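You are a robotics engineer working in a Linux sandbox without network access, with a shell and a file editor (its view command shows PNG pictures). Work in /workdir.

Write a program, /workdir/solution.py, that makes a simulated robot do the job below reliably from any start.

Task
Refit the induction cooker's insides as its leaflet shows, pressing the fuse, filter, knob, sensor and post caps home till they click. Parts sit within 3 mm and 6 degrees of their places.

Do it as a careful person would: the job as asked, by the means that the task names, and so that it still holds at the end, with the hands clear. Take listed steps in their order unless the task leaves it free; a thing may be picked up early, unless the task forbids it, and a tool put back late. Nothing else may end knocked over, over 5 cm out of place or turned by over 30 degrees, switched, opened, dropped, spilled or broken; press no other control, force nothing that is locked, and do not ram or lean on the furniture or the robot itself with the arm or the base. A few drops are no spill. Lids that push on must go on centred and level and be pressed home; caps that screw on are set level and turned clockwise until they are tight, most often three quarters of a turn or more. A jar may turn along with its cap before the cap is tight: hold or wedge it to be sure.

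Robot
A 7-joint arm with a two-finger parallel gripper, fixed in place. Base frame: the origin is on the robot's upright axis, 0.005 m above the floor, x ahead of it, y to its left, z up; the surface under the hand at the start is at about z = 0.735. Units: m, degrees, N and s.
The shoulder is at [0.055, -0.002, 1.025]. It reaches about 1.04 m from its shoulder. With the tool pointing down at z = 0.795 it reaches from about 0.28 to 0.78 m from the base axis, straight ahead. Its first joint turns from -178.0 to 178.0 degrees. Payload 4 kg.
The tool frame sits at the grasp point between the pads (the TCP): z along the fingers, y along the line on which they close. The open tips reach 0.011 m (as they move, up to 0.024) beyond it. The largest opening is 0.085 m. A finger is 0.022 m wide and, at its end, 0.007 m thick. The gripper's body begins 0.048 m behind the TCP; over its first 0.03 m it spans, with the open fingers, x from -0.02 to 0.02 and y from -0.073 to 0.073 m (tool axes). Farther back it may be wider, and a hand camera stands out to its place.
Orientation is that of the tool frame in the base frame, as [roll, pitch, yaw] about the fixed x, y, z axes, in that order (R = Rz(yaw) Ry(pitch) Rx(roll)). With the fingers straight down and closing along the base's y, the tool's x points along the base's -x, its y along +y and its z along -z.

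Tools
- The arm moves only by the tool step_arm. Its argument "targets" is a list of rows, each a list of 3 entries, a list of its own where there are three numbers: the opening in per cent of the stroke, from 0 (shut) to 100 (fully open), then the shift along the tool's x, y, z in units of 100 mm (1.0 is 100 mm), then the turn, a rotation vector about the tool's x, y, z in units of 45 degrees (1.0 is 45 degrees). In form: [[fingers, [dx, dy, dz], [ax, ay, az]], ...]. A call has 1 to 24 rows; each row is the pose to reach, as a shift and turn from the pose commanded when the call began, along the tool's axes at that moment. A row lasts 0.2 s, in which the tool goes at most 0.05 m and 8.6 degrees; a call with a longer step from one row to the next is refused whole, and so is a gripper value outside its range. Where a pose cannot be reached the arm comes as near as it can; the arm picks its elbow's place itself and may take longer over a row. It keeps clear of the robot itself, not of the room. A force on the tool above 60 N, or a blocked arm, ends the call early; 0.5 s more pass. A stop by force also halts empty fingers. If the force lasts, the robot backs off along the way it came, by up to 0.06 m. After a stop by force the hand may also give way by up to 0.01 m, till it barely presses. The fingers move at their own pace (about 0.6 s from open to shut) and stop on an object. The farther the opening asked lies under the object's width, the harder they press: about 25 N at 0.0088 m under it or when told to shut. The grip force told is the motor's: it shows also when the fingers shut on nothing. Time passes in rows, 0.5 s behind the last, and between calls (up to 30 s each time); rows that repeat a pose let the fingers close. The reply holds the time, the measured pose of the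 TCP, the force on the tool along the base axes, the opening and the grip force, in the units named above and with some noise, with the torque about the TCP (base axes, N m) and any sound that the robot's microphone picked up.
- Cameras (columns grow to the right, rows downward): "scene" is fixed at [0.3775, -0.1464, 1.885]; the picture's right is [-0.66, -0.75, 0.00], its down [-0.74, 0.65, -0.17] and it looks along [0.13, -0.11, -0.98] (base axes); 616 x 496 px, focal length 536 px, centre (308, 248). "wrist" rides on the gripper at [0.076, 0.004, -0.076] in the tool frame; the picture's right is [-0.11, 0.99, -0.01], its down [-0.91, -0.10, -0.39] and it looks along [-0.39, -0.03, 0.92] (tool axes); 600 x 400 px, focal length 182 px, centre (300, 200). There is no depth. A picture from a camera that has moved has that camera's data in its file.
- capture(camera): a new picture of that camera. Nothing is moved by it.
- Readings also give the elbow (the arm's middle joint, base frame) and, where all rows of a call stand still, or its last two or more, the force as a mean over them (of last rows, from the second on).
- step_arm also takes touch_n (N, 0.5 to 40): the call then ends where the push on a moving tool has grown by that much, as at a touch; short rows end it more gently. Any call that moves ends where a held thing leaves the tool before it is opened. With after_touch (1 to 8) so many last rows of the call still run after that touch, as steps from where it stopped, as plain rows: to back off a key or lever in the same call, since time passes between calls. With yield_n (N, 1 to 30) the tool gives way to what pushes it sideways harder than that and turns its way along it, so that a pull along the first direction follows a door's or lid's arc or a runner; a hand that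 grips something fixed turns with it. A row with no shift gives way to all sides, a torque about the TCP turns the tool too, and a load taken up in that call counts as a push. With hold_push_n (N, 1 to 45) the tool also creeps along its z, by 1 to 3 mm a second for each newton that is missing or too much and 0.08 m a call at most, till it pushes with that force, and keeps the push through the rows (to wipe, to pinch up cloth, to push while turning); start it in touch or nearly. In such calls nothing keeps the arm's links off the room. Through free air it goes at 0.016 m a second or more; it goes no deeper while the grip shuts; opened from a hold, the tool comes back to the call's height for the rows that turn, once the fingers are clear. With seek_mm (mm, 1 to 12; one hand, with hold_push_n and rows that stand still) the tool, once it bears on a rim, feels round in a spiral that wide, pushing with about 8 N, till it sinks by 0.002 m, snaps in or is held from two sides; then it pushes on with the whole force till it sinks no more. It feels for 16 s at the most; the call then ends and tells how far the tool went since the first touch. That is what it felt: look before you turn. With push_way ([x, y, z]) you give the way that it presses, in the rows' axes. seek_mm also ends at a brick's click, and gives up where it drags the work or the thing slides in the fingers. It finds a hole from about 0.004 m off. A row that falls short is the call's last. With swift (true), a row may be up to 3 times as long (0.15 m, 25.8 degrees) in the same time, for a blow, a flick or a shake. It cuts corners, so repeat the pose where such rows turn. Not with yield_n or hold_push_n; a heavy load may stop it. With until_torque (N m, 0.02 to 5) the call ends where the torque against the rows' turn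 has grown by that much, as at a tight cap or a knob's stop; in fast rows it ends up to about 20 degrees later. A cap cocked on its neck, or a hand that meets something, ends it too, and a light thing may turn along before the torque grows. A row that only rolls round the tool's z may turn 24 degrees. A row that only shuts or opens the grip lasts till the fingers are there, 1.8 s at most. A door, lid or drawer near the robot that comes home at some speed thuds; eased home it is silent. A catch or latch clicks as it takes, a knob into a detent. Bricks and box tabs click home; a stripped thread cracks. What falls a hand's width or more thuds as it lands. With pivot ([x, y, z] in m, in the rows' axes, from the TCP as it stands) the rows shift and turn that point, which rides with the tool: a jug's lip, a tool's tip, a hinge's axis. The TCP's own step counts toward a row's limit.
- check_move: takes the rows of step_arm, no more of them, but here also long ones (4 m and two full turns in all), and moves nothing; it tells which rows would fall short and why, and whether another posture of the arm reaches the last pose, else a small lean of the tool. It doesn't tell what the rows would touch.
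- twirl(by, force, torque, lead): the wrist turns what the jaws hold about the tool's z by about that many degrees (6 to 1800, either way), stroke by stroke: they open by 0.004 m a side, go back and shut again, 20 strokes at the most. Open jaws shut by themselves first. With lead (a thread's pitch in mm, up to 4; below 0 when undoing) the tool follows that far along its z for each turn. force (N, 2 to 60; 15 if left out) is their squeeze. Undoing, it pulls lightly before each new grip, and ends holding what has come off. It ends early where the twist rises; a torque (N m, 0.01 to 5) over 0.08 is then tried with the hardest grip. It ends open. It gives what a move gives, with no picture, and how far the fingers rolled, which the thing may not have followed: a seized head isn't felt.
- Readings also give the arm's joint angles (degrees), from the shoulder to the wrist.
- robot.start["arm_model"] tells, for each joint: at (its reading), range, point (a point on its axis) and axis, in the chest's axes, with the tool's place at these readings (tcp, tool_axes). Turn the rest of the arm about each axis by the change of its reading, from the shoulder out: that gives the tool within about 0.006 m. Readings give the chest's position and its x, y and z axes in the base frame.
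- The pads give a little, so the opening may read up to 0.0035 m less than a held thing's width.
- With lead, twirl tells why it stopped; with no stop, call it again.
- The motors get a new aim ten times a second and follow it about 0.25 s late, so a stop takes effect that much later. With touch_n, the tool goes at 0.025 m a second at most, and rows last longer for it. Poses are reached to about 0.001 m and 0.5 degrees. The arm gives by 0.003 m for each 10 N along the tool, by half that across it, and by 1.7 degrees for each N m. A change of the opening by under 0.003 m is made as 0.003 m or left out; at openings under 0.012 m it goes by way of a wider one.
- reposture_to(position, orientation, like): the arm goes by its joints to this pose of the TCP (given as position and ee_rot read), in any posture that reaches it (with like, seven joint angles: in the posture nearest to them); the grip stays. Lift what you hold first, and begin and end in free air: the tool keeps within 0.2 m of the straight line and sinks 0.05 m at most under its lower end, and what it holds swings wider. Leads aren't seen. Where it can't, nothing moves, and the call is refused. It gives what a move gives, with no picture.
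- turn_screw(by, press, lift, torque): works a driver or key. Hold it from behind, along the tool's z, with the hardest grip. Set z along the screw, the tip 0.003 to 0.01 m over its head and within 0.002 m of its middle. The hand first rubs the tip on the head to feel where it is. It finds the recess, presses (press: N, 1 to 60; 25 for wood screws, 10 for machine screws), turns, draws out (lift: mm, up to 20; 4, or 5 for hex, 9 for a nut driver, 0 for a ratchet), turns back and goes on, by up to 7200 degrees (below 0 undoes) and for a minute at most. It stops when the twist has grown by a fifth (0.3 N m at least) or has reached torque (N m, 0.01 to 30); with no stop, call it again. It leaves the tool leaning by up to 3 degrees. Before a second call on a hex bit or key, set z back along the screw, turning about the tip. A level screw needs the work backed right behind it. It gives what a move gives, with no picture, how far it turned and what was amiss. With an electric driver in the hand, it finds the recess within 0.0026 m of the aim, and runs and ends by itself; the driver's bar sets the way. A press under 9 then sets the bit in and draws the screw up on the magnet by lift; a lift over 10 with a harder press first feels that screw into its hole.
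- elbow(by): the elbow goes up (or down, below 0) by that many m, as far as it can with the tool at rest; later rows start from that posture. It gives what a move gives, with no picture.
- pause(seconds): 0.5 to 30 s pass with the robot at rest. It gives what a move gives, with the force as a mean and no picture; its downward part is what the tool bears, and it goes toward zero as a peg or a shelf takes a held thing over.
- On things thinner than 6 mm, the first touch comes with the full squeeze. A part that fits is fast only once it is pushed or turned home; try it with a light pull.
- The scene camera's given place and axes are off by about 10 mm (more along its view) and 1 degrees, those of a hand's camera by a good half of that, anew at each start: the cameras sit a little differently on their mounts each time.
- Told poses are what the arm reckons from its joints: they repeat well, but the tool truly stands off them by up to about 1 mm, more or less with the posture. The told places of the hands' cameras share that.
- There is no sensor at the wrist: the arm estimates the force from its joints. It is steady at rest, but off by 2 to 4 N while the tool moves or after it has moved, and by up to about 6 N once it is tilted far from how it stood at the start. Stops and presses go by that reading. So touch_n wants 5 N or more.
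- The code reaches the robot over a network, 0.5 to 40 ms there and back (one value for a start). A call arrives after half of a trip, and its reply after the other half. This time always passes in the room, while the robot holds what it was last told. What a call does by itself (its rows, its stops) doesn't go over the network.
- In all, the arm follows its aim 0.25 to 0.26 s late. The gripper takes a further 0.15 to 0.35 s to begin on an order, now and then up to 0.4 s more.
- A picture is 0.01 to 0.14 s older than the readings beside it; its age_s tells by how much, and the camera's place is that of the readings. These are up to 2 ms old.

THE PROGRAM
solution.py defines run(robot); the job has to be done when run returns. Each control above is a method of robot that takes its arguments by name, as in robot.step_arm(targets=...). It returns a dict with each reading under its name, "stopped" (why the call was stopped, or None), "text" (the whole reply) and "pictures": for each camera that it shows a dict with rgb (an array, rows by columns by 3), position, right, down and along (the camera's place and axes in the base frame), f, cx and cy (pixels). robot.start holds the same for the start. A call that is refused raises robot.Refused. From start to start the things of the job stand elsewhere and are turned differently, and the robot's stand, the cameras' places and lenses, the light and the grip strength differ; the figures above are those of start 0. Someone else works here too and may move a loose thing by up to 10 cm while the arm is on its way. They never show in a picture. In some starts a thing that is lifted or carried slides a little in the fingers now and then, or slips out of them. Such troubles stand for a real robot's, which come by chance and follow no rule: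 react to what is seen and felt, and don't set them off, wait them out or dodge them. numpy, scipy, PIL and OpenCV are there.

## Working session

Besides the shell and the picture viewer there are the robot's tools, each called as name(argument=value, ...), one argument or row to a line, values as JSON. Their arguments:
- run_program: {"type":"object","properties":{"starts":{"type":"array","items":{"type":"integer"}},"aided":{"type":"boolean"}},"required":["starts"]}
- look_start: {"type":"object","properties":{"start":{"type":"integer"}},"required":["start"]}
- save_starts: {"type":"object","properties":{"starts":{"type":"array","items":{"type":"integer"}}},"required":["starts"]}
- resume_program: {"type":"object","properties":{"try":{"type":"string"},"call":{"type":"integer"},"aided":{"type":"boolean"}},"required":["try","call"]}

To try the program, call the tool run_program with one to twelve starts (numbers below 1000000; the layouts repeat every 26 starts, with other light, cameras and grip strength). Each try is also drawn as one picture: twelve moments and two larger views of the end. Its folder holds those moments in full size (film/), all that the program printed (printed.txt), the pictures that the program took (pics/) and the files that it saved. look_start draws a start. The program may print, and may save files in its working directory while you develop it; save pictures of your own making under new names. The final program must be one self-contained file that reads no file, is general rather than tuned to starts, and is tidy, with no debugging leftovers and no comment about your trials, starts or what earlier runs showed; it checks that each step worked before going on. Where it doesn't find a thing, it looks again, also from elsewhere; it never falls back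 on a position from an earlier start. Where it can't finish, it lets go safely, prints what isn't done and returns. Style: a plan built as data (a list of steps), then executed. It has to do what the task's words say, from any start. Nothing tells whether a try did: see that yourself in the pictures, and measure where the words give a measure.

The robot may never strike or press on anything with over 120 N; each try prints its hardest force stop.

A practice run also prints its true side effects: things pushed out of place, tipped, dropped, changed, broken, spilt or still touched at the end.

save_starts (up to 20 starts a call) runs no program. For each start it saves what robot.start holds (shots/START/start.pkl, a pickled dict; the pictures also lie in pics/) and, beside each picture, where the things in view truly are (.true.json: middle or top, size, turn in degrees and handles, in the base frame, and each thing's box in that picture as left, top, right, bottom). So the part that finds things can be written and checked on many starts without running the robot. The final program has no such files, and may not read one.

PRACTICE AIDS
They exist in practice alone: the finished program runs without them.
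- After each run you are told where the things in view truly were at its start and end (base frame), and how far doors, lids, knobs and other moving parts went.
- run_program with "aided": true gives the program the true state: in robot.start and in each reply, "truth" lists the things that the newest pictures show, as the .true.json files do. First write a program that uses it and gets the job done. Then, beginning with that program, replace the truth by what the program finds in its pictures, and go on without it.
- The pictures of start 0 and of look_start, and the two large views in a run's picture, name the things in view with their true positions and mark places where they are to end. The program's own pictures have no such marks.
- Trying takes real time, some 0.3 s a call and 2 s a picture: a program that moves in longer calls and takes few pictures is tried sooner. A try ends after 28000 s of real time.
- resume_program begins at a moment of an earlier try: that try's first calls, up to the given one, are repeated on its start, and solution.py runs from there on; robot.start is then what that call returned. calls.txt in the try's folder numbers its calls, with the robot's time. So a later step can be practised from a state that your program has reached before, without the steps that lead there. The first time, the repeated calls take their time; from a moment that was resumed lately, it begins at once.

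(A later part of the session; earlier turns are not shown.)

```bash
cd /workdir && sed -n 1,560p solution.py
```

```text
"""Refit the insides of an induction cooker in the order of its leaflet.

Every part has a solid model that is fitted to the edges in the cameras' pictures: on the table, in the
fingers and in its seat.  The job is the list PLAN, which run() works through step by step.
Lengths are in mm, angles in degrees and forces in N; poses are 4x4 matrices.
"""
from collections import namedtuple
from contextlib import suppress
from copy import copy
from functools import lru_cache, partial
from itertools import chain

import cv2
import numpy as np
from numpy.linalg import inv, norm
from scipy.interpolate import NearestNDInterpolator
from scipy.spatial.distance import cdist
from scipy.spatial.transform import Rotation


class Trouble(Exception):
    """A step did not go as planned."""


# ---------------------------------------------------------------- poses

UP = np.array([0, 0, 1.0])


def pose(shift=(0, 0, 0), turn=(0, 0, 0)):
    """A pose from a shift and a rotation vector."""
    T = np.eye(4)
    T[:3, :3] = cv2.Rodrigues(np.radians(np.array(turn, float)))[0]
    T[:3, 3] = shift
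    return T


def at(x=0, y=0, z=0, yaw=0):
    return pose((x, y, z), (0, 0, yaw))


def turned(x=0, y=0, z=0):
    return pose(turn=(x, y, z))


def turn_of(T):
    return Rotation.from_matrix(T[:3, :3]).as_rotvec(degrees=True)


def apply(T, points):
    return np.asarray(points) @ T[:3, :3].T + T[:3, 3]


def shifted(T, by):
    return pose(by) @ T


def unit(v):
    return v / np.maximum(norm(v, axis=-1, keepdims=True), 1e-9)


def heading(v):
    return np.degrees(np.arctan2(v[1], v[0]))


def angle(u, v):
    return np.degrees(np.arccos(np.clip(np.dot(u, v), -1, 1)))


def wrap(a, period=360):
    return (a + period / 2) % period - period / 2


def project(P, points):
    """Pixels of points under a 3x4 projection; what lies behind the camera lands far outside."""
    q = apply(P, points)
    return q[..., :2] / np.maximum(q[..., 2:], 1e-3)


# ---------------------------------------------------------------- solid models

Solid = namedtuple("Solid", "bottom top colour")


def prism(outline, z0, z1, colour, top=None):
    """A convex solid over a counter-clockwise outline; with no height, it is a mark on a face."""
    rings = [np.c_[ring, np.full(len(outline), float(z))]
             for ring, z in ((outline, z0), (outline if top is None else top, z1))]
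    return Solid(*rings, colour)


def arc(x, y, r, first=0, last=345, n=24):
    a = np.radians(np.linspace(first, last, n))
    return np.c_[x + r * np.cos(a), y + r * np.sin(a)]


def box(x, y, length, width, z0, z1, colour, corner=0):
    signs = ((1, 1), (-1, 1), (-1, -1), (1, -1))
    outline = [arc(x + sx * (length / 2 - corner), y + sy * (width / 2 - corner), corner,
                   90 * k, 90 * k + 90, 4 if corner else 1) for k, (sx, sy) in enumerate(signs)]
    return prism(np.vstack(outline), z0, z1, colour)


def rod(x, y, r, z0, z1, colour, top_r=None, n=24):
    rings = [arc(x, y, radius * (1 + 3.3 / n ** 2), 0, 360 - 360 / n, n) for radius in (r, top_r or r)]
    return prism(rings[0], z0, z1, colour, rings[1])


def moved(T, *solids):
    return [Solid(apply(T, s.bottom), apply(T, s.top), s.colour) for s in solids]


class Shape:
    """A union of convex solids, with points sampled along its edges."""

    def __init__(self, solids, spacing=1.0):
        self.solids, self.spacing = solids, spacing
        self.planes, edges = [], []
        for bottom, top, _ in solids:
            up = unit(np.cross(bottom, np.roll(bottom, -1, 0)).sum(0))
            is_mark = np.allclose(bottom, top)
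            top = top + up * 0.02 * is_mark
            sides = unit(np.cross(np.roll(bottom, -1, 0) - bottom, top - bottom))
            self.planes.append(np.c_[np.vstack([sides, up, -up]),
                                     np.r_[(sides * bottom).sum(1), up @ top[0], -up @ bottom[0]]])
            for k in range(len(bottom)):
                edges.append((top[k - 1], top[k], up, up if is_mark else sides[k - 1]))
                if not is_mark:
                    edges.append((bottom[k - 1], bottom[k], -up, sides[k - 1]))
                    edges.append((bottom[k], top[k], sides[k - 1], sides[k]))
        edges = np.array(edges)
        lengths = norm(edges[:, 1] - edges[:, 0], axis=1)
        along = np.interp(np.arange(spacing / 2, lengths.sum(), spacing), np.r_[0, lengths.cumsum()],
                          np.arange(len(lengths) + 1))
        first, last, self.face_a, self.face_b = edges[np.minimum(along.astype(int), len(edges) - 1)].swapaxes(0, 1)
        self.points = first + (last - first) * (along % 1)[:, None]
        self.tangents = unit(last - first)
        self.creased = abs((self.face_a * self.face_b).sum(1) - 0.9) > 0.09999
        self.rank = np.arange(len(along)) * 0.618034 % 1
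        self.sparse = self.points[::max(1, round(2 / spacing))]
        corners = [np.vstack(s[:2]) for s in solids]
        self.boxes = np.array([(c.min(0), c.max(0)) for c in corners])
        self.centres = np.array([c.mean(0) for c in corners])
        self.radii = np.array([norm(c - c.mean(0), axis=1).max() for c in corners])
        self.corners = np.vstack(corners)
        self.low, self.high = self.corners.min(0), self.corners.max(0)
        self.middle = (self.low + self.high) / 2

    def cast(self, eye, rays):
        """The first hit of each ray eye + t * ray: its t, the solid's number (-1: none) and the face's normal."""
        depth, solid, normal = np.full(len(rays), np.inf), np.full(len(rays), -1), np.zeros((len(rays), 3))
        to_centre = self.centres - eye
        near = (to_centre @ unit(rays).T) ** 2 > ((to_centre ** 2).sum(1) - self.radii ** 2)[:, None]
        for k in np.flatnonzero(near.any(1)):
            index, planes = np.flatnonzero(near[k]), self.planes[k]
            slope = rays[index] @ planes[:, :3].T + 1e-12
            t = (planes[:, 3] - planes[:, :3] @ eye) / slope
            entries = np.where(slope < 0, t, 0)
            enter = entries.max(1)
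            hit = (enter > 0) & (enter < np.where(slope > 0, t, np.inf).min(1)) & (enter < depth[index])
            index = index[hit]
            depth[index], solid[index], normal[index] = enter[hit], k, planes[entries[hit].argmax(1), :3]
        return depth, solid, normal

    def gap(self, points, limit):
        """How far the nearest of the points stays from the shape (below 0: inside), up to limit."""
        points = points[((points > self.low - limit) & (points < self.high + limit)).all(1)]
        near = ((points > self.boxes[:, :1] - limit) & (points < self.boxes[:, 1:] + limit)).all(2)
        return min([limit] + [(points[inside] @ planes[:, :3].T - planes[:, 3]).max(1).min()
                              for planes, inside in zip(self.planes, near) if inside.any()])


# ---------------------------------------------------------------- the cooker's parts, at nominal size

COLOURS = dict(table=(146, 129, 99), black=(48, 45, 41), slate=(68, 65, 59), white=(212, 204, 186), green=(52, 90, 52),
               lime=(58, 142, 72), navy=(58, 76, 110), blue=(72, 108, 150), red=(175, 54, 48), yellow=(190, 158, 36),
               copper=(110, 50, 18), brass=(150, 115, 36), wood=(135, 94, 56), metal=(160, 155, 141), hole=(36, 33, 30),
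               grey=(100, 98, 90))
POSTS = ((-88, 33), (88, 33), (0, -81))
COIL_Y = 9
FIN_PITCH = 6.89
FUSE_HEIGHT = 13.2
BOTH = (-1, 1)


def pin(x, y, r, z0, z1, taper):
    return [rod(x, y, r, z0, z1 - taper, "metal", n=16), rod(x, y, r, z1 - taper, z1, "metal", 0.6 * r, n=16)]


def eyelet(x, y):
    return [rod(x, y, 4.75, 2, 2, "white"), rod(x, y, 3, 2.02, 2.02, "hole")]


def underside(r, colour):
    return moved(turned(x=180), rod(0, 0, r, 0, 0, colour))


def chassis_shape():
    solids = [box(0, 0, 240, 280, 4, 8, "slate"), box(0, 138.6, 240, 2.8, 8, 29.7, "slate"),
              box(0, -138.6, 234.4, 2.8, 8, 16.7, "slate"), box(0, 0, 160, 200, 0, 4, "slate")]
    solids += [rod(x, y, 5.4, 8, 14, "slate", n=16) for x in (-85, 0, 85) for y in (58, 118)]
    solids += [box(x, -117, 3.6, 23.6, 8, 13.8, "slate") for x in (-35, 45)]
    for k in BOTH:
        solids += [box(118.6 * k, -1.4, 2.8, 277.2, 8, 23.7, "slate"), rod(68 * k, -117, 5.4, 8, 14, "slate", n=16),
                   box(55 + 24.45 * k, -35, 2.1, 28.8, 8, 17, "white"),
                   box(55, -35 + 15.45 * k, 51, 2.1, 8, 17, "white")]
        solids += pin(85 * k, 58, 2.5, 14, 23, 2) + pin(68 * k, -117, 2.5, 14, 23, 2)
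        solids += pin(-55 + 22.5 * k, -35 + 22.5 * k, 2, 8, 22, 1.5)
    for x, y in POSTS:
        solids += [rod(x, y, 6.9, 8, 18, "slate", n=16)] + pin(x, y, 3.5, 18, 60, 3)
    return Shape(solids)


def power_board_shape():
    solids = [box(0, 0, 190, 80, 0, 2, "green"), box(12, 18, 29.6, 17.6, 2, 27.3, "black"),
              box(12, -16, 29.6, 17.6, 2, 27.3, "black"), rod(62, 19, 13.6, 2, 16.4, "copper"),
              box(-48, -21, 11.8, 9.8, 2, 12.6, "yellow"), box(-71, -20.2, 17.7, 7.6, 2, 5.3, "black"),
              rod(-28, -22, 3, 2, 13.6, "metal", n=16), rod(85.8, 25.7, 4.6, 2, 16.6, "metal", n=16),
              rod(85.6, 7.5, 3.3, 2, 13.8, "metal", n=16)]
    for k in BOTH:
        solids += eyelet(85 * k, -30) + pin(-50 + 33 * k, 16, 1.9, 2, 13.6, 1.5)
        solids += [box(58 + 14 * k, -16, 5.8, 10.4, 2, 6.4, "brass"), box(58 + 21.1 * k, -16, 2.6, 7, 2, 11, "brass")]
        solids += [box(58 + 14 * k, -16 + 6.5 * j, 5.8, 2.6, 2, 13, "brass") for j in BOTH]
    return Shape(solids)


def display_board_shape():
    solids = [box(0, 0, 150, 30, 0, 2, "navy"), box(-8, 0, 41.7, 17.6, 2, 15.9, "metal"),
              box(-8, 0, 41.6, 17.5, 15.9, 15.9, "black"), box(45, 0, 11.6, 11.6, 2, 8, "metal"),
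              rod(45, 0, 2.9, 8, 17, "metal", n=16), rod(45, 0, 2.9, 17, 19, "metal", 2, n=16)]
    for k in BOTH:
        solids += eyelet(68 * k, 0) + [box(-47.5 + 6.5 * k, 0, 5.5, 5.5, 2, 5, "metal")]
    return Shape(solids)


def coil_shape():
    solids = [rod(0, 0, 74.9, 0, 4.7, "black", n=48), rod(0, 0, 70, 4.7, 8, "copper", n=48),
              rod(0, 0, 22.5, 8, 8, "black"), rod(0, 0, 15.9, 4.7, 17.6, "black"), rod(0, 0, 6.2, 17.6, 17.6, "hole")]
    for x, y in POSTS:
        r = np.hypot(x, y - COIL_Y)
        ear = prism(np.vstack([arc(r, 0, 10, -90, 90, 9), [(72, 10), (72, -10)]]), 0, 4.7, "black")
        solids += moved(at(yaw=heading((x, y - COIL_Y))), ear, rod(r, 0, 4.1, 4.7, 4.7, "hole"))
    for a in range(30, 360, 60):
        solids += moved(at(yaw=a), box(45, 0, 58, 2.8, 8, 8.6, "black"))
    return Shape(solids)


def heat_sink_shape():
    return Shape([box(0, 0, 77.7, 35.9, 0, 3.9, "metal", 2)] + [rod(33 * k, 0, 2.5, 3.9, 3.9, "hole") for k in BOTH]
                 + [box(FIN_PITCH * (k - 3.5), 0, 1.5, 35.8, 3.9, 24.9, "metal") for k in range(8)])


def fan_shape():
    return Shape([box(0, 0, 55.8, 55.8, 0, 17.8, "black", 3.9), rod(0, 0, 24.9, 17.8, 17.8, "hole"),
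                  rod(0, 0, 9, 17.82, 17.82, "red")]
                 + [rod(22.5 * k, 22.5 * j, 2.5, 17.8, 17.8, "hole") for k in BOTH for j in BOTH], 0.7)


def fuse_shape():
    return Shape(moved(turned(y=90), rod(0, 0, 4.8, -10, 10, "white"), rod(0, 0, 4.8, 10, 18.8, "metal"),
                       rod(0, 0, 4.8, -18.8, -10, "metal")), 0.5)


def cradle_shape():
    return Shape([box(0, 0, 50, 36, 0, 3.8, "wood")]
                 + [box(15 * k, 7 * j, 5.8, 2.7, 3.8, 13, "wood") for k in BOTH for j in BOTH])


def loaded_cradle_shape():
    return Shape(cradle_shape().solids + moved(at(z=FUSE_HEIGHT), *fuse_shape().solids))


def sensor_shape():
    return Shape([rod(0, 0, 5.3, 0, 8.2, "metal"), rod(0, 0, 11, 8.2, 15.5, "white"),
                  rod(0, 0, 11, 15.5, 18, "white", 10.1), rod(0, 0, 6, 18, 18, "metal"), *underside(5.3, "white")], 0.5)


def filter_shape():
    return Shape([box(0, 0, 43.6, 25.7, 0, 23.8, "yellow")], 0.7)


def knob_shape():
    return Shape([rod(0, 0, 12.8, 0, 14.8, "red"), *underside(3.4, "hole")], 0.5)


def sleeve_shape():
    return Shape([rod(0, 0, 7.9, 0, 27.8, "blue"), rod(0, 0, 4, 27.8, 27.8, "hole")], 0.5)


def cap_shape():
    return Shape([rod(0, 0, 8.3, 0, 14.8, "lime"), *underside(4, "hole")], 0.5)


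def leaflet_shape():
    rhombus = np.array([(-35, -12), (11, -27), (35, 12), (-10, 27)])
    card = [box(0, 150, 400, 290, -3, 0, "white"), box(113.5, 49, 56, 64, 0, 0, "black"),
            prism(1.3 * rhombus + (-38, 52), 0, 0, "black"), prism(rhombus + (-154, 213), 0, 0, "black")]
    card += [prism(rhombus + spot, 0, 0, "grey")
             for spot in ((-154, 45), (-154, 130), (0, 130), (77, 130), (-77, 213), (154, 213))]
    card += [box(*spot, 72, 58, 0, 0, "grey") for spot in ((-77, 130), (154, 130), (0, 213), (77, 213))]
    return Shape(moved(turned(x=59), *card), 2)


def fingertip(opening):
    """How far the fingers reach beyond the TCP."""
    return np.sqrt(57.5 ** 2 - (opening / 2 - 5.7) ** 2) - 33.3


def plate(outline, half_width):
    """A piece of the gripper with this outline in the tool's y and z."""
    return moved(turned(y=90) @ at(yaw=90), prism(np.array(outline), -half_width, half_width, "black"))


def link(a, b, half_width, r=6):
    way = heading(b - a)
    return plate(np.vstack([arc(*b, r, way - 90, way + 90, 5), arc(*a, r, way + 90, way + 270, 5)]), half_width)


@lru_cache(100)
def hand_shape(opening):
    y, z = opening / 2, fingertip(opening)
    swing = heading((y - 5.7, z + 33.3)) - 57.3
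    root, inner, outer, drive = np.array([(13, -77.9), (y + 7.9, z - 44.5), (y + 25.8, z - 50.6), (30.6, -83.9)])
    knuckle = arc(*drive, 32.1, swing, swing, 1)[0]
    finger = (plate([(y, z), (y, z - 37.2), (y + 6.6, z - 37.2), (y + 6.6, z)], 11)
              + plate([(y + 6, z - 6.9), (y + 6, z - 40), (y + 13.4, z - 40), (y + 13.1, z - 6.9)], 7.5)
              + link(inner, outer, 7.5) + link(inner, root, 12.2) + link(root + 0.66 * (inner - root), root, 17)
              + link(outer, knuckle, 12) + link(drive, knuckle, 10, 8))
    palm = [box(0, 0, 60, 76, -90, -63, "black", 16), rod(0, 0, 42, -150, -90, "black", n=12),
            rod(0, 0, 50, -350, -150, "black", n=12)]
    cameras = [box(80, 0, 56, 56, -110, -52, "black"), box(55, 0, 60, 100, -200, -110, "black")]
    return Shape(finger + moved(at(yaw=180), *finger) + palm + cameras)


# ---------------------------------------------------------------- the job

# A grip: its middle, the lowest height for the fingertips, the direction they close in, the width they hold,
# and the least lean of the hand (upright pads could jam between the fuse's end caps).
Grip = namedtuple("Grip", "x y z yaw width lean", defaults=[0])
# A kind of part looks the same after a turn by its period; round parts are tried at every ROUND degrees.
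# Its doubt is how much better than others it has to match a picture: it may have look-alikes, or the table's colour.
Kind = namedtuple("Kind", "name shape period grips weight doubt", defaults=[1, 0])
ROUND = 15

CHASSIS = Kind("chassis", chassis_shape(), 360, ())
LEAFLET = Kind("leaflet", leaflet_shape(), 360, ())
CRADLE = Kind("fuse rest", cradle_shape(), 180, ())
LOADED_CRADLE = Kind("fuse on its rest", loaded_cradle_shape(), 180, ())
POWER_BOARD = Kind("power board", power_board_shape(), 360,
                   (Grip(12, 1, 7, 90, 52), Grip(12, 18, 8, 0, 30), Grip(12, -16, 14, 0, 30)), 3)
HEAT_SINK = Kind("heat sink", heat_sink_shape(), 180, (Grip(0, 0, 13, 90, 36), Grip(0, 0, 14.5, 0, 50)), doubt=-0.2)
FUSE = Kind("fuse", fuse_shape(), 180, (Grip(0, 0, -3.3, 90, 9.6, 18),))
FILTER = Kind("filter", filter_shape(), 180, (Grip(0, 0, 12, 90, 26), Grip(0, 0, 12, 0, 44)))
FAN = Kind("fan", fan_shape(), 90, (Grip(0, 0, 5, 90, 56),))
DISPLAY = Kind("display board", display_board_shape(), 360, (Grip(-5, 0, 4.5, 90, 18), Grip(-8, 0, 6.5, 0, 42)))
KNOB = Kind("knob", knob_shape(), ROUND, (Grip(0, 0, 3, 90, 25.6),))
SLEEVE = Kind("sleeve", sleeve_shape(), ROUND, (Grip(0, 0, 12, 90, 16),))
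COIL = Kind("coil", coil_shape(), 360, tuple(Grip(0, 0, 9.8, yaw, 32) for yaw in range(0, 180, ROUND)), 8)
SENSOR = Kind("heat sensor", sensor_shape(), ROUND, (Grip(0, 0, 9.7, 90, 22),), doubt=0.1)
CAP = Kind("post cap", cap_shape(), ROUND, (Grip(0, 0, 3, 90, 16.6),))

# A step: the part, what it goes on, its seat there, the height above the seat at which they meet, and how it is
# made to click: not at all, pressed from above once it is let go, or clipped in while it is still held.
Step = namedtuple("Step", "kind host seat entry click")
LAID, PRESSED, CLIPPED = range(3)
PLAN = [
    Step(POWER_BOARD, CHASSIS, at(0, 88, 14), 9, LAID),
    Step(HEAT_SINK, POWER_BOARD, at(-50, 16, 2), 12, LAID),
    Step(FUSE, POWER_BOARD, at(58, -16, 11.2), 5, CLIPPED),
    Step(FILTER, CHASSIS, at(55, -35, 8), 9, PRESSED),
    Step(FAN, CHASSIS, at(-55, -35, 8), 14, LAID),
    Step(DISPLAY, CHASSIS, at(0, -117, 14), 9, LAID),
    Step(KNOB, DISPLAY, at(45, 0, 9.1), 10, PRESSED),
    *[Step(SLEEVE, CHASSIS, at(x, y, 18), 42, LAID) for x, y in POSTS],
    Step(COIL, CHASSIS, at(0, COIL_Y, 46), 14, LAID),
    Step(SENSOR, COIL, at(0, 0, 9.6), 8, PRESSED),
    *[Step(CAP, CHASSIS, at(x, y, 51), 9, PRESSED) for x, y in POSTS],
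]


# ---------------------------------------------------------------- pictures and edge fitting

def tone(rgb):
    """Log brightness (halved), red over green and blue over yellow; shade changes only the first."""
    r, g, b = np.moveaxis(np.log(np.maximum(np.float32(rgb), 0) + 12), -1, 0)
    return np.stack([(r + g + b) / 6, r - g, b - (r + g) / 2], -1)


TONES = tone(list(COLOURS.values()))
VAGUE = np.isin(list(COLOURS), ("metal", "hole"))
SIDE_SHADE, HOLE_SHADE = 0.27, 0.15
EDGE_NOISE = 0.5
ASKEW = (5, 5, 5, 15, 15, 15)


class Camera:
    """What is learnt about a camera: the shift and turn that correct its told place, and how it shows colours."""

    def __init__(self):
        self.lens, self.tones = np.zeros(6), TONES.copy()


def sample(image, pixels, how=cv2.INTER_LINEAR):
    return cv2.remap(image, pixels.astype(np.float32), None, how)


class Body:
    """A thing of some kind at a pose."""

    def __init__(self, kind, where, scale=1.0):
        self.kind, self.shape, self.pose, self.scale = kind, kind.shape, where, scale

    @property
    def frame(self):
        return self.pose * [self.scale, self.scale, self.scale, 1]

    @property
    def middle(self):
        return apply(self.frame, self.shape.middle)

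    @property
    def corners(self):
        return apply(self.frame, self.shape.corners)

    @property
    def radius(self):
        return norm(self.shape.high - self.shape.low) * self.scale / 2

    @property
    def foot(self):
        return np.r_[self.middle[:2], self.corners[:, 2].min()]

    @property
    def is_upright(self):
        return self.pose[2, 2] > 0.9

    @property
    def period(self):
        """The turn about the upright after which it looks the same."""
        return self.kind.period if abs(self.pose[2, 2]) > 0.9 else 360

    @property
    def is_level(self):
        return abs(self.pose[2, 0]) < 0.004 if self.kind is FUSE else abs(self.pose[2, :3]).max() > 0.99999

    @property
    def play(self):
        """The spread of its pose: on a level surface it can only shift and turn."""
        return (10, 10, 0.03, 0.01, 0.01, 0.01 if self.period == ROUND else 10) if self.is_level else ASKEW

    def posed(self, where):
        return Body(self.kind, where, self.scale)

    def cast(self, eye, rays):
        back = inv(self.frame)
        depth, solid, normal = self.shape.cast(apply(back, eye), rays @ back[:3, :3].T)
        colours = np.array([list(COLOURS).index(s.colour) for s in self.shape.solids])
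        return depth, colours[solid], normal @ self.pose[:3, :3].T

    def gap(self, other, limit):
        """The room between two bodies (below 0: they overlap), up to limit."""
        apart = cdist(*(apply(b.frame, b.shape.centres) for b in (self, other)))
        if (apart > np.add.outer(self.shape.radii * self.scale, other.shape.radii * other.scale) + limit).all():
            return limit
        return min(a.shape.gap(apply(inv(a.frame) @ b.frame, b.shape.sparse), limit / a.scale) * a.scale
                   for a, b in ((self, other), (other, self)))

    def is_near(self, other, distance):
        return self.gap(other, distance + 1) < distance

    def overlaps(self, other):
        core = Body(self.kind, self.pose @ pose(self.shape.middle * self.scale / 2), self.scale / 2)
        return core.gap(other, 0) < -0.4


def hand(tool, opening):
    return Body(Kind("hand", hand_shape(round(opening, 1)), 360, ()), tool)


class View:
    """A picture, with the hand as it stood if that is in it."""

    def __init__(self, picture, camera, gripper=None):
        self.rgb, self.lens, self.tones, self.hand = np.float32(picture["rgb"]), camera.lens, camera.tones, gripper
        axes = np.transpose([picture[name] for name in ("right", "down", "along")])
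        self.told = pose(np.array(picture["position"]) * 1000, turn_of(axes))
        self.optics = np.array([picture["f"], picture["cx"] - 0.5, picture["cy"] - 0.5])

    def camera(self, lens=None):
        lens = self.lens if lens is None else lens
        f, cx, cy = self.optics
        return np.array([[f, 0, cx, 0], [0, f, cy, 0], [0, 0, 1, 0]]) @ inv(self.told @ pose(lens[:3], lens[3:6]))

    @property
    def eye(self):
        return apply(self.told, self.lens[:3])

    def rays(self, pixels, lens=None):
        return np.c_[pixels, np.ones(len(pixels))] @ inv(self.camera(lens)[:, :3]).T

    def shows(self, pixels, margin=4):
        return ((pixels > margin) & (pixels < np.array(self.rgb.shape[1::-1]) - 1 - margin)).all(-1)

    def trace(self, pixels, bodies):
        """What the pixels would show of the bodies: depth, body's number, colour's number and normal."""
        rays, n = self.rays(pixels), len(pixels)
        depth, owner, colour, normal = np.full(n, 1e5), np.full(n, -1), np.zeros(n, int), np.zeros((n, 3))
        for k, body in enumerate(bodies):
            t, paint, face = body.cast(self.eye, rays)
            first = t < depth
            depth[first], owner[first], colour[first], normal[first] = t[first], k, paint[first], face[first]
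        return depth, owner, colour, normal


class Outline:
    """The points on a body's edges that a view should show, with the change of colour expected across them."""

    def __init__(self, body, view, others=(), pitch=1.5):
        shape, P = body.shape, view.camera() @ body.frame
        sight = apply(inv(body.frame), view.eye) - shape.points
        a, b = (sight * shape.face_a).sum(1) > 0, (sight * shape.face_b).sum(1) > 0
        index = np.flatnonzero((a != b) | (a & shape.creased))
        pixels = project(P, shape.points[index])
        step = project(P, shape.points[index] + shape.tangents[index] * shape.spacing) - pixels
        keep = view.shows(pixels) & (shape.rank[index] * pitch < norm(step, axis=1))
        points, pixels, across = shape.points[index[keep]], pixels[keep], unit(step[keep])[:, ::-1] * [1, -1]
        bodies = [body, *others] + ([view.hand] if view.hand not in (None, body) else [])
        traced = view.trace(np.vstack([pixels + 0.2 * across, pixels - 0.2 * across]), bodies)
        depth, owner, colour, normal = (v.reshape(2, len(points), *v.shape[1:]) for v in traced)
        distance = apply(P, points)[:, 2]
        slack = 2.5 * distance / view.optics[0]
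        differs = ((colour[0] != colour[1]) | ((normal[0] * normal[1]).sum(1) < 0.8)
                   | (abs(depth[0] - depth[1]) > 4 * slack))
        keep = differs & ((owner == 0) & (abs(depth - distance) < slack)).any(0) & (depth > distance - slack).all(0)
        self.view, self.points, self.across = view, points[keep], across[keep]
        self.contrast = np.subtract(*view.tones[colour[:, keep]])
        self.plain = (norm(self.contrast, axis=1) > 0.25) & ~VAGUE[colour[:, keep]].any(0)

    def match(self, P, window):
        """For each point, the likeliest edge within the window (pixels) and how much it is to be trusted."""
        pixels = project(P, self.points)
        if not len(pixels):
            return pixels, np.zeros(0)
        steps = np.arange(-np.ceil(2 * window) - 3, np.ceil(2 * window) + 4) / 2
        line = pixels[:, None] + steps[:, None] * self.across[:, None]
        along = self.across[:, None, ::-1] * [0.5, -0.5]
        profile = sum(sample(self.view.rgb, line + k * along, cv2.INTER_CUBIC) for k in (-1, 1)) / 2
        light = np.maximum(profile, 0) ** 2 / (2 * np.maximum(profile.mean((1, 2), keepdims=True), 20))
        slope = norm(light[:, 2:] - light[:, :-2], axis=2)
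        before, here, after = slope[:, :-2], slope[:, 1:-1], slope[:, 2:]
        tones = tone(profile)
        alike = (unit(tones[:, 4:] - tones[:, :-4]) * unit(self.contrast)[:, None]).sum(2)
        agrees = np.where(self.plain[:, None], np.clip(2 * alike - 0.4, 0, 1), min(1, 1.5 / window))
        strength = here ** 2 / (here ** 2 + (6 + 0.1 * profile[:, 2:-2].mean(2)) ** 2)
        trust = ((here >= before) & (here > after)) * strength * agrees
        best = np.arange(len(pixels)), (trust * np.sqrt(here) * np.exp(-(steps[2:-2] / window) ** 2)).argmax(1)
        bend = np.minimum(before[best] - 2 * here[best] + after[best], -1e-6)
        offset = steps[2:-2][best[1]] + np.clip((before[best] - after[best]) / bend / 4, -0.25, 0.25)
        return pixels + offset[:, None] * self.across, trust[best] ** 2
```

```bash
cd /workdir && sed -n 561,1060p solution.py
```

```text
def fit_edges(outlines, cameras, x, spread, windows):
    """Adjust x, expected within spread of 0, till the outlines lie on edges under the projections cameras(x).

    Returns x, its covariance and, for each outline, how well each of its points is borne out.
    """
    x, spread = np.array(x, float), np.array(spread, float)
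    for window in windows:
        start = np.array(cameras(x))
        slopes = np.stack([(np.array(cameras(x + 1e-3 * e)) - start) / 1e-3 for e in np.eye(len(x))], -1)
        rows, misses, trusts = [], [], []
        for outline, P, slope in zip(outlines, start, slopes):
            found, trust = outline.match(P, window)
            points, pixels = np.c_[outline.points, np.ones(len(found))], project(P, outline.points)
            line = np.c_[outline.across, -(outline.across * pixels).sum(1)] / (points @ P[2])[:, None]
            rows.append((line[:, :, None] * points[:, None]).reshape(-1, 12) @ slope.reshape(12, -1))
            misses.append(((found - pixels) * outline.across).sum(1))
            trusts.append(trust)
        J, miss, trust, step = np.vstack(rows), np.hstack(misses), np.hstack(trusts), 0 * x
        for _ in range(5):
            weight = trust / (1 + ((miss - J @ step) / (0.6 * window)) ** 2) ** 2 / EDGE_NOISE ** 2
            covariance = inv((J.T * weight) @ J + np.diag(spread ** -2))
            step = covariance @ (J.T @ (weight * miss) - x / spread ** 2)
        x += step
    return x, covariance, [np.sqrt(t) * np.exp(-((m - r @ step) / 0.7) ** 2) for r, m, t in zip(rows, misses, trusts)]


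def share(support):
    return sum(s.sum() for s in support) / (sum(map(len, support)) + 3)


Fit = namedtuple("Fit", "move support")
# The stages of a fit, each with the windows (pixels) in which edges are sought.
NEAR = ((3, 2), (1.5, 1, 1))
FAR_OFF = ((7, 5, 4), *NEAR)


def fit(bodies, views, spread, others=(), axes=np.eye(4), stages=NEAR):
    """The move that brings the bodies, as one, onto their edges; it is expected within spread, given in the axes."""
    centre = shifted(axes, bodies[0].middle - axes[:3, 3])
    x = np.zeros(6)

    def move(x):
        return centre @ pose(x[:3], x[3:]) @ inv(centre)

    def cameras(x):
        return [P @ body.frame for P in [view.camera() @ move(x) for view in views] for body in bodies]

    for windows in stages:
        now = [body.posed(move(x) @ body.pose) for body in bodies]
        outlines = [Outline(body, view, [b for b in (*now, *others) if b is not body])
                    for view in views for body in now]
        x, _, support = fit_edges(outlines, cameras, x, spread, windows)
    return Fit(move(x), share(support))


# ---------------------------------------------------------------- finding things

Patch = namedtuple("Patch", "points tones inside")
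Find = namedtuple("Find", "score likeness support body")


def grid(*axes):
    return np.stack(np.meshgrid(*axes), -1).reshape(-1, len(axes))


def with_rim(mask, width):
    return cv2.distanceTransform(np.uint8(~mask), cv2.DIST_L2, 3).ravel() <= width


def plumb(body, spots, side=1):
    """The height and colour of a body over these (x, y), seen from above (side 1) or below (-1)."""
    far = np.r_[body.middle[:2], side * 1e5]
    depth, colour, _ = body.cast(far, (np.c_[spots, np.zeros(len(spots))] - far) / 1e5)
    return side * (1e5 - np.minimum(depth, 2e5)), colour


def breadth(body):
    return np.median(body.shape.high - body.shape.low) * body.scale


def sector(height, step, radii=(330, 980), azimuths=(-108, 40)):
    """Spots on the table around the robot."""
    spots = grid(*[np.arange(-radii[1], radii[1], step)] * 2)
    spots = spots[(np.digitize(norm(spots, axis=1), radii) == 1) & (np.digitize(heading(spots.T), azimuths) == 1)]
    return np.c_[spots + SHOULDER[:2], np.full(len(spots), height)]


def disc(middle, radius, step):
    spots = grid(*[np.arange(-(radius // step), radius // step + 1) * step] * 2, [0])
    return middle + spots[norm(spots, axis=1) <= radius]


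def resting(kind, scale, turn=np.eye(4)):
    """A body, turned so, with its foot on the origin."""
    body = Body(kind, turn, scale)
    return body.posed(shifted(turn, -body.foot))


def frames_at(places):
    """The frames of some places: each is x, y, z and a turn, and may go on with tilts about y and x."""
    frames, turns = np.tile(np.eye(4), (len(places), 1, 1)), np.pad(places, ((0, 0), (0, 2)))[:, 5:2:-1]
    frames[:, :3, :3], frames[:, :3, 3] = Rotation.from_rotvec(turns, degrees=True).as_matrix(), places[:, :3]
    return frames


def put(body, place):
    """The body with its middle at a place."""
    return body.posed(frames_at(place[None])[0] @ pose(-body.middle) @ body.pose)


def peaks(places, scores, apart, period, count):
    """The best places that differ from each other."""
    places = places[np.argsort(-scores)[:20000]]
    for _ in range(count):
        if len(places):
            yield places[0]
            off = places - places[0]
            places = places[(norm(off[:, :2], axis=1) > apart) | (abs(wrap(off[:, 3], period)) > 30)]


def climb(match, place, steps):
    for shrink in (1, 1, 0.5, 0.25, 0.125):
        places = place + grid(*[(-step, 0, step) if step else (0,) for step in steps]) * shrink
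        place = places[match(places).argmax()]
    return place


def best_first(finds):
    return sorted(finds, key=lambda find: -find.score)


class Backdrop:
    """A picture, set against what the table and the known bodies account for."""

    def __init__(self, view, known):
        self.view = view
        self.seen = tone(cv2.GaussianBlur(view.rgb, (0, 0), 0.6))
        self.background = np.tile(np.float32([*view.tones[0], 1e5]), (*view.rgb.shape[:2], 1))
        self.add(*known, *[view.hand] * bool(view.hand))

    def add(self, *bodies):
        rows, columns = self.view.rgb.shape[:2]
        for body in bodies:
            corners = np.clip(project(self.view.camera(), body.corners), 0, (columns - 1, rows - 1)).astype(int)
            pixels = grid(*[np.arange(low, high, 2) for low, high in zip(corners.min(0), corners.max(0))])
            depth, tones = self.render(pixels + 0.5, [body])
            front = depth < self.background[pixels[:, 1], pixels[:, 0], 3]
            for du, dv in grid((0, 1), (0, 1)):
                self.background[pixels[front, 1] + dv, pixels[front, 0] + du] = np.c_[tones, depth][front]
        self.unexplained = self.seen - self.background[..., :3]

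    def render(self, pixels, bodies):
        depth, owner, colour, normal = self.view.trace(pixels, bodies)
        return depth, self.view.tones[colour] - np.outer((owner >= 0) * (1 - abs(normal[:, 2])), (SIDE_SHADE, 0, 0))

    def plan_patch(self, body):
        """Points on and around a body, as from straight above."""
        low, high = body.corners.min(0), body.corners.max(0)
        for pitch in (np.sqrt(breadth(body) * 0.6), 1.8):
            xs, ys = (np.arange(low[k] - 2.5 * pitch, high[k] + 3 * pitch, pitch) for k in (0, 1))
            (top, colour), (bottom, _) = (plumb(body, grid(xs, ys), side) for side in (1, -1))
            inside = top > bottom
            if inside.mean() > 0.1:
                break
        keep = with_rim(inside.reshape(len(ys), -1), 2)
        heights = NearestNDInterpolator(grid(xs, ys)[inside], (top + bottom)[inside] / 2)(grid(xs, ys))
        return Patch(np.c_[grid(xs, ys), heights][keep] - body.middle, self.view.tones[colour[keep]], inside[keep])

    def seen_patch(self, body):
        """Points on and around a body, as this picture would show it."""
        view = self.view
        corners = np.clip(project(view.camera(), body.corners), -100, 700)
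        low, high, distance = corners.min(0), corners.max(0), apply(view.camera(), body.middle)[2]
        rim = np.sqrt(breadth(body)) * view.optics[0] / max(distance, 50)
        pitch = max(1, np.sqrt((high - low).prod()) / 32, np.sqrt((high - low + 2 * rim).prod()) / 100)
        rim = max(rim, 2.5 * pitch)
        xs, ys = (np.arange(low[k] - rim, high[k] + rim, pitch) for k in (0, 1))
        depth, tones = self.render(grid(xs, ys), [body])
        inside = depth < 1e4
        keep = with_rim(inside.reshape(len(ys), -1), rim / pitch) | ~inside.any()
        points = view.eye + view.rays(grid(xs, ys)) * np.where(inside, depth, distance)[:, None]
        return Patch(points[keep] - body.middle, tones[keep], inside[keep])

    def likeness(self, patch, places):
        """For each place, how well the patch accounts for the picture there: at best 1."""
        if len(places) > 1000:
            return np.hstack([self.likeness(patch, part) for part in np.array_split(places, len(places) // 500)])
        points = np.float32(np.c_[patch.points, np.ones(len(patch.points))])
        u, v, depth = np.float32(self.view.camera() @ frames_at(places)).swapaxes(0, 1) @ points.T
        depth = np.maximum(depth, 10)
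        seen = cv2.remap(self.unexplained, u / depth, v / depth, cv2.INTER_LINEAR)
        behind = cv2.remap(self.background, u / depth, v / depth, cv2.INTER_NEAREST)
        visible = np.float32(depth < behind[..., 3] + 2)
        own, count = visible * patch.inside, visible.sum(1) + 1e-3
        alike, total = 0, 0.002 * count
        for k, allowance in enumerate((0.95, 0.75, 0.75)):
            a, b = seen[..., k] * visible, (np.float32(patch.tones[:, k]) - behind[..., k]) * own
            sum_a, sum_b = a.sum(1), b.sum(1)
            alike += 2 * ((a * b).sum(1) - allowance * sum_a * sum_b / count)
            total += (a * a + b * b).sum(1) - allowance * (sum_a ** 2 + sum_b ** 2) / count
        return alike / total * np.minimum(1, own.sum(1) / (0.5 * patch.inside.sum() + 1e-3))

    def correlation(self, patch, places):
        """For each place, how far the picture there is light and dark as the body is, whatever the exposure."""
        if len(places) > 1000:
            return np.hstack([self.correlation(patch, part) for part in np.array_split(places, len(places) // 500)])
        points, shades = patch.points[patch.inside], patch.tones[patch.inside, 0]
        pixels = np.array([project(self.view.camera() @ at(*place), points) for place in places])
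        shown, seen = self.view.shows(pixels, 0), sample(self.seen[..., 0], pixels)
        seen = shown * (seen - (seen * shown).sum(1, keepdims=True) / (shown.sum(1, keepdims=True) + 1e-3))
        return seen @ unit(shades - shades.mean()) / (norm(seen, axis=1) + 0.02 * np.sqrt(len(points)))

    def by_stripes(self, body, area, count):
        """Poses of the heat sink at which the picture has the stripes of its fins."""
        spots, pitch = area(6), FIN_PITCH * body.scale
        low, high = spots.min(0) - 40, spots.max(0) + 40
        xs, ys = (np.arange(low[k], high[k], 2) for k in (0, 1))
        plane = grid(xs, ys, [np.median(spots[:, 2]) + 2 * body.middle[2]]).reshape(len(ys), -1, 3)
        pixels = project(self.view.camera(), plane)
        flat = sample(self.seen[..., 0], pixels)
        bare = (sample(self.background[..., 3], pixels, cv2.INTER_NEAREST) > apply(self.view.camera(), plane)[..., 2])
        flat = np.tanh(12 * (cv2.GaussianBlur(flat, (0, 0), 0.5) - cv2.GaussianBlur(flat, (0, 0), 1.5))) * bare
        column, row = np.round((spots - low)[:, :2] / 2).astype(int).T
        places, scores = [], []
        for turn in range(0, 180, 5):
            way = at(yaw=turn)[:3, 0]
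            wave = np.complex64(flat * np.exp(2j * np.pi * np.float32(plane @ way / pitch)))
            wave = cv2.GaussianBlur(np.dstack([wave.real, wave.imag]), (0, 0), 6)[row, column] @ (1, 1j)
            onto_gap = wrap((np.angle(wave) / (2 * np.pi) + 0.5) * pitch - spots @ way, pitch)
            places.append(np.c_[spots + np.outer(onto_gap, way) + (0, 0, body.middle[2]), np.full(len(spots), turn)])
            scores.append(abs(wave))
        for place in peaks(np.vstack(places), np.hstack(scores), 40, 30, count):
            for shift in np.arange(-1, 1.1, 0.5) * pitch:
                yield body.posed(put(body, place).pose @ at(shift))


class Search:
    """Seeks things in what some pictures show beyond the known bodies."""

    def __init__(self, views, known=()):
        self.views, self.known = views, list(known)
        self.backdrops = [Backdrop(view, known) for view in views]

    def add(self, body):
        self.known.append(body)
        for backdrop in self.backdrops:
            backdrop.add(body)

    def matcher(self, patch_of, body, average=np.mean):
        """A function that gives the pictures' likeness to a body at some places."""
        patches = [(backdrop, patch_of(backdrop, body)) for backdrop in self.backdrops]
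        return lambda places: average([b.likeness(patch, np.array(places)) for b, patch in patches], 0)

    def judge(self, body, spread):
        """Fit a body that is nearly in place to its edges, and tell how well it matches the pictures."""
        move, support = fit([body], self.views, spread, self.known, stages=FAR_OFF if spread is ASKEW else NEAR)
        body = body.posed(move @ body.pose)
        (likeness,) = self.matcher(Backdrop.seen_patch, body, np.median)([np.r_[body.middle, 0]])
        return Find(likeness + support, likeness, support, body)

    def ranked(self, guesses, finds=(), spread=None):
        return best_first([*finds, *(self.judge(guess, spread or guess.play) for guess in guesses)])

    def settled(self, body, steps):
        here = np.pad(body.middle, (0, len(steps) - 3))
        return put(body, climb(self.matcher(Backdrop.seen_patch, body), here, steps))

    def leaned(self, body):
        """The body, tilted and shifted till the pictures have its colours best."""
        for tilt in (12, 6):
            body = self.settled(body, np.repeat((np.radians(tilt) * body.radius / 3, tilt), 3))
        return body

    def by_colour(self, body, area, count):
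        """Poses of a body, on any of the spots that area(step) lists, at which the pictures have its colours."""
        step, period, view = min(breadth(body) / 3, 25), body.period, self.views[0]
        turn = 0 if period == ROUND else min(np.degrees(step / body.radius), 20)
        match, steps = self.matcher(Backdrop.plan_patch, body), np.array([step, step, 0, turn]) / 2
        spots, turns = area(step) + (0, 0, body.middle[2]), np.arange(0, period, turn or period)
        spots = spots[view.shows(project(view.camera(), spots), -60)]
        if not len(spots):
            return []
        places = np.c_[np.repeat(spots, len(turns), 0), np.tile(turns, len(spots))]
        places = [climb(match, place, steps) for place in peaks(places, match(places), 2.5 * step, period, 4 * count)]
        origin, arm = put(body, places[match(places).argmax()]).pose[:3, 3], body.middle - body.pose[:3, 3]
        about = [np.r_[apply(at(*origin, yaw), arm), yaw] for yaw in range(0, period, 3)]
        places = np.array(places + [climb(match, about[match(about).argmax()], steps / 2)])
        return [self.settled(put(body, p), steps) for p in peaks(places, match(places), 2.5 * step, period, count)]

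    def find(self, body, area, count):
        """The best matches of a body, turned and shifted over an area; with several views, it may also lie askew."""
        finds = self.ranked(self.by_colour(body, area, count))
        if body.kind is HEAT_SINK and body.is_upright:
            finds = self.ranked(self.backdrops[0].by_stripes(body, area, count), finds)
            fins_off = [body.posed(find.body.pose @ at(fins * FIN_PITCH * body.scale))
                        for find in finds[:1] for fins in (-2, -1, 1, 2)]
            finds = self.ranked(fins_off, finds)
        if finds and len(self.views) > 1:
            finds = self.ranked([self.settled(find.body, (2, 2, 5, 0)) for find in finds[:count]], finds, ASKEW)
            if finds[0].score < 1.3:
                finds = self.ranked([self.leaned(find.body) for find in finds[:count]], finds, ASKEW)
            spun = [body.posed(finds[0].body.pose @ at(yaw=yaw)) for yaw in range(60, body.kind.period, 60)]
            finds = self.ranked(spun * (body.kind.weight > 1), finds, ASKEW)
        return finds

    def find_any_size(self, kind, scales, area, count=4):
        return best_first(find for scale in scales for find in self.find(Body(kind, np.eye(4), scale), area, count))


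def leaflet_in(view, table):
    """The best match of the leaflet in a picture; it stands at the back and faces the robot."""
    backdrop, guesses, finds = Backdrop(view, []), [], []
    cards = [resting(LEAFLET, scale) for scale in np.arange(0.84, 1.22, 0.04)]
    matches = [partial(backdrop.correlation, backdrop.plan_patch(card)) for card in cards]
    spots = sector(table + cards[4].middle[2], 20, (600, 1200))
    places = np.array([(*spot, heading(spot - SHOULDER) - 90 + turn) for spot in spots for turn in range(-40, 41, 8)])
    for x, y, _, turn in peaks(places, matches[4](places), 40, 360, 16):
        for card, match in zip(cards, matches):
            place = climb(match, np.array([x, y, table + card.middle[2], turn]), (10, 10, 0, 4))
            guesses.append((match([place])[0], put(card, place)))
    for likeness, card in sorted(guesses, key=lambda guess: -guess[0])[:4]:
        move, support = fit([card], [view], card.play)
        finds.append(Find(likeness + support, likeness, support, card.posed(move @ card.pose)))
    return best_first(finds)[0]


def right_end_up(body, views, others):
    """The body; a knob or cap is turned end for end if the pictures show its dark hole at the other end."""
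    height, votes = body.shape.high[2], 0
    for view in views if body.kind in (KNOB, CAP) else ():
        eye = apply(inv(body.frame), view.eye)
        points = apply(body.frame, np.c_[np.vstack([arc(0, 0, 2), arc(0, 0, 6)]), np.full(48, height * (eye[2] > 0))])
        pixels = project(view.camera(), points)
        in_sight = view.shows(pixels) & (view.trace(pixels, [body, view.hand, *others])[1] == 0)
        if abs(unit(eye)[2]) > 0.35 and in_sight.mean() > 0.8:
            middle, ring = tone(sample(view.rgb, pixels.reshape(2, -1, 2)))[..., 0]
            votes += np.sign(eye[2]) * (np.median(ring) - np.percentile(middle, 25) - HOLE_SHADE)
    return body.posed(body.pose @ at(z=height * body.scale) @ turned(x=180)) if votes > 0 else body


# ---------------------------------------------------------------- calibration

LENS_SPREAD = np.array([7, 7, 10, 0.6, 0.6, 0.6])
SIZES = np.arange(0.87, 1.16, 0.03)


def learn_table(views, height, bodies=()):
    """Take the table's colour from one camera's views, where neither the hand nor the bodies hide it."""
    colours = []
    for view in views:
        pixels = project(view.camera(), sector(height, 12, (520, 800), (-75, -15)))
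        pixels = np.int32(pixels[view.shows(pixels)])
        _, owner, _, _ = view.trace(pixels, [*bodies, *[view.hand] * bool(view.hand)])
        colours += [view.rgb[row, column] for column, row in pixels[owner < 0]]
    if colours:
        table = np.median(tone(colours), 0)
        dimming = 0.7 * max(0, TONES[0, 0] - table[0])  # a dark table mostly means a dim picture
        views[0].tones[:] = [table, *(TONES[1:] - (dimming, 0, 0))]


def learn_cast(view, bodies):
    """Take the camera's colour cast from the light and the dark faces of known bodies."""
    backdrop = Backdrop(view, bodies)
    known, light = backdrop.background[..., 3] < 1e4, backdrop.background[..., 0] > 2.4
    casts = [np.median(backdrop.unexplained[faces], 0) for faces in (known & light, known & ~light) if faces.any()]
    view.tones[1:] += np.mean(casts or [0], 0) * np.array([0.5, 1, 1])


def fit_lens(view, bodies, spread, stages):
    """Correct the camera's place till the bodies lie on their edges, and tell how well they do."""
    for windows in stages:
        outlines = [Outline(body, view, [b for b in bodies if b is not body], 3) for body in bodies]
        view.lens[:], _, support = fit_edges(outlines, lambda x: [view.camera(x) @ b.frame for b in bodies],
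                                             view.lens, spread, windows)
    return share(support)


def seek_lens(view, bodies, spread, guesses):
    trials = []
    for view.lens[:] in guesses:
        trials.append((fit_lens(view, bodies, spread, ((8, 6, 4, 3), (2, 1.5, 1))), tuple(view.lens)))
    support, view.lens[:] = max(trials)
    return support


def pads(gripper):
    """The pieces of the hand that reach beyond the TCP."""
    solids = [solid for solid, (_, high) in zip(gripper.shape.solids, gripper.shape.boxes) if high[2] > 0]
    return Body(gripper.kind._replace(shape=Shape(solids)), gripper.pose)


def lens_from_fingers(views):
    """Place the hand's camera by the pads, which stand out dark in the brightest of all its views."""
    view, tips = copy(views[0]), pads(views[0].hand)
    view.rgb, view.lens[:] = np.max([v.rgb for v in views], 0), 0
    outline, light = Outline(tips, view, pitch=4), cv2.GaussianBlur(tone(view.rgb)[..., 0], (0, 0), 1)
    guesses = grid(*[np.arange(-24, 25, 1.5)] * 2, np.arange(-36, 37, 3), [0], [0], [0])
    points = apply(inv(view.told) @ tips.frame, outline.points) - guesses[:, None, :3]
    pixels, outward = project(view.camera() @ view.told, points), outline.across * np.sign(outline.contrast[:, :1])
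    darkness = (sample(light, pixels + 1.5 * outward) - sample(light, pixels - 1.5 * outward)).sum(1)
    return seek_lens(view, [tips], (10, 10, 10, 0.02, 0.02, 0.02), guesses[np.argsort(-darkness)[:30]])


def lens_from_chassis(views, chassis):
    """Fit the hand's camera and the chassis' pose and size together; gives the chassis and its poorest support."""
    lens = views[0].lens

    def changed(x):
        return Body(CHASSIS, chassis.pose @ pose(x[6:9], x[9:12]), chassis.scale + x[12] / 100)

    def cameras(x):
        return [v.camera(x[:6]) @ b.frame for v in views for b in (changed(x), v.hand)]

    for windows in ((8, 6, 4), (5, 4, 3), (3, 2, 2), (1.5, 1, 1)):
        outlines = [Outline(b, v, pitch=pitch) for v in views for b, pitch in ((chassis, 1.5), (v.hand, 6))]
        x, _, support = fit_edges(outlines, cameras, np.r_[lens, np.zeros(7)],
                                  np.r_[LENS_SPREAD, 20, 20, 20, 0.05, 0.05, 5, 5], windows)
        lens[:], chassis = x[:6], changed(x)
    return chassis, min(share([s]) for s in support[::2])


def measure_chassis(views, area):
    """The chassis on which the hand's views agree best, and its support; the hand's camera is placed to suit it."""
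    lens_from_fingers(views)
    best = None, 0, (by_fingers := views[0].lens.copy())
    for view in views:
        if best[1] < 0.5:
            view.lens[:] = by_fingers
            for find in Search([view]).find_any_size(CHASSIS, SIZES, area)[:1]:
                trial = *lens_from_chassis(views, find.body), view.lens.copy()
                best = trial if trial[1] > best[1] else best
    chassis, support, views[0].lens[:] = best
    return chassis, support


def lens_from_known(view, chassis):
    """Place the fixed camera by the chassis, whose true pose is known."""
    scales = chassis.scale * np.arange(0.94, 1.07, 0.03)
    finds = Search([view]).find_any_size(CHASSIS, scales, partial(disc, chassis.foot, 90))
    shifts = [apply(inv(view.told) @ chassis.frame @ inv(find.body.frame), view.eye) for find in finds[:4]]
    guesses = [np.zeros(6)] + [np.r_[shift, 0, 0, 0] for shift in shifts if norm(shift) < 120]
    return seek_lens(view, [chassis], 2 * LENS_SPREAD, guesses)


# ---------------------------------------------------------------- the arm

SHOULDER = np.array([60, 0, 1025])
WRIST = (0, 0, -309.5)
UPPER_ARM, FOREARM = 420.8, 314.3
REACH = 716
STRENGTH = 33
STROKE = 85


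def polar(T):
    """A tool pose about the first joint: azimuth, radius, height, roll, and its lean sideways and inward."""
    azimuth = heading(T[:3, 3] - SHOULDER)
    local = at(yaw=-azimuth) @ T
    lean = unit(np.cross(-UP, local[:3, 2])) * angle(-UP, local[:3, 2])
    roll = heading((turned(*-lean) @ local)[:, 0])
    return np.array([azimuth, norm((T[:3, 3] - SHOULDER)[:2]), T[2, 3], roll, *lean[:2]])


def from_polar(azimuth, radius, height, roll=0, sideways=0, inward=0):
    place = at(*SHOULDER[:2], 0, azimuth) @ at(radius, 0, height)
    return place @ turned(sideways, inward) @ at(yaw=roll) @ turned(x=180)


def stretch(T):
    return norm(apply(T, WRIST) - SHOULDER)


def strain(T, weight):
    """The torque (N m) that the shoulder needs to hold the arm and a load at this tool pose."""
    wrist, distance = apply(T, WRIST) - SHOULDER, stretch(T)
    bend = np.arccos(min(1, (UPPER_ARM ** 2 + distance ** 2 - FOREARM ** 2) / (2 * UPPER_ARM * distance)))
    elbow = UPPER_ARM * np.sin(np.arccos(wrist[2] / distance) - bend)
    return (19.4 * (elbow + norm(wrist[:2])) + (10 + weight) * (T[:3, 3] - SHOULDER)[:2] @ unit(wrist[:2])) / 1000


def give(T):
    """How the tool yields to each newton from below: upward, and outward as the arm swings about the shoulder."""
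    outward = (T[:3, 3] - SHOULDER) * (1, 1, 0)
    return (0.15 + (norm(outward) / 760) ** 2) * (UP + unit(outward) / 3)


def raised(T, by):
    return shifted(T, by * UP)


def sweep(first, last, pace):
    """Poses from one polar pose to another, easing in and out, each within a row of the one before."""
    count = 2
    while True:
        poses = [from_polar(*(first + (last - first) * (1 - np.cos(t)) / 2)) for t in np.linspace(0, np.pi, count + 1)]
        steps = [inv(a) @ b for a, b in zip(poses, poses[1:])]
        excess = max(max(norm(s[:3, 3]) / pace, norm(turn_of(s)) / 7.8) for s in steps)
        if excess <= 1:
            return poses[1:]
```

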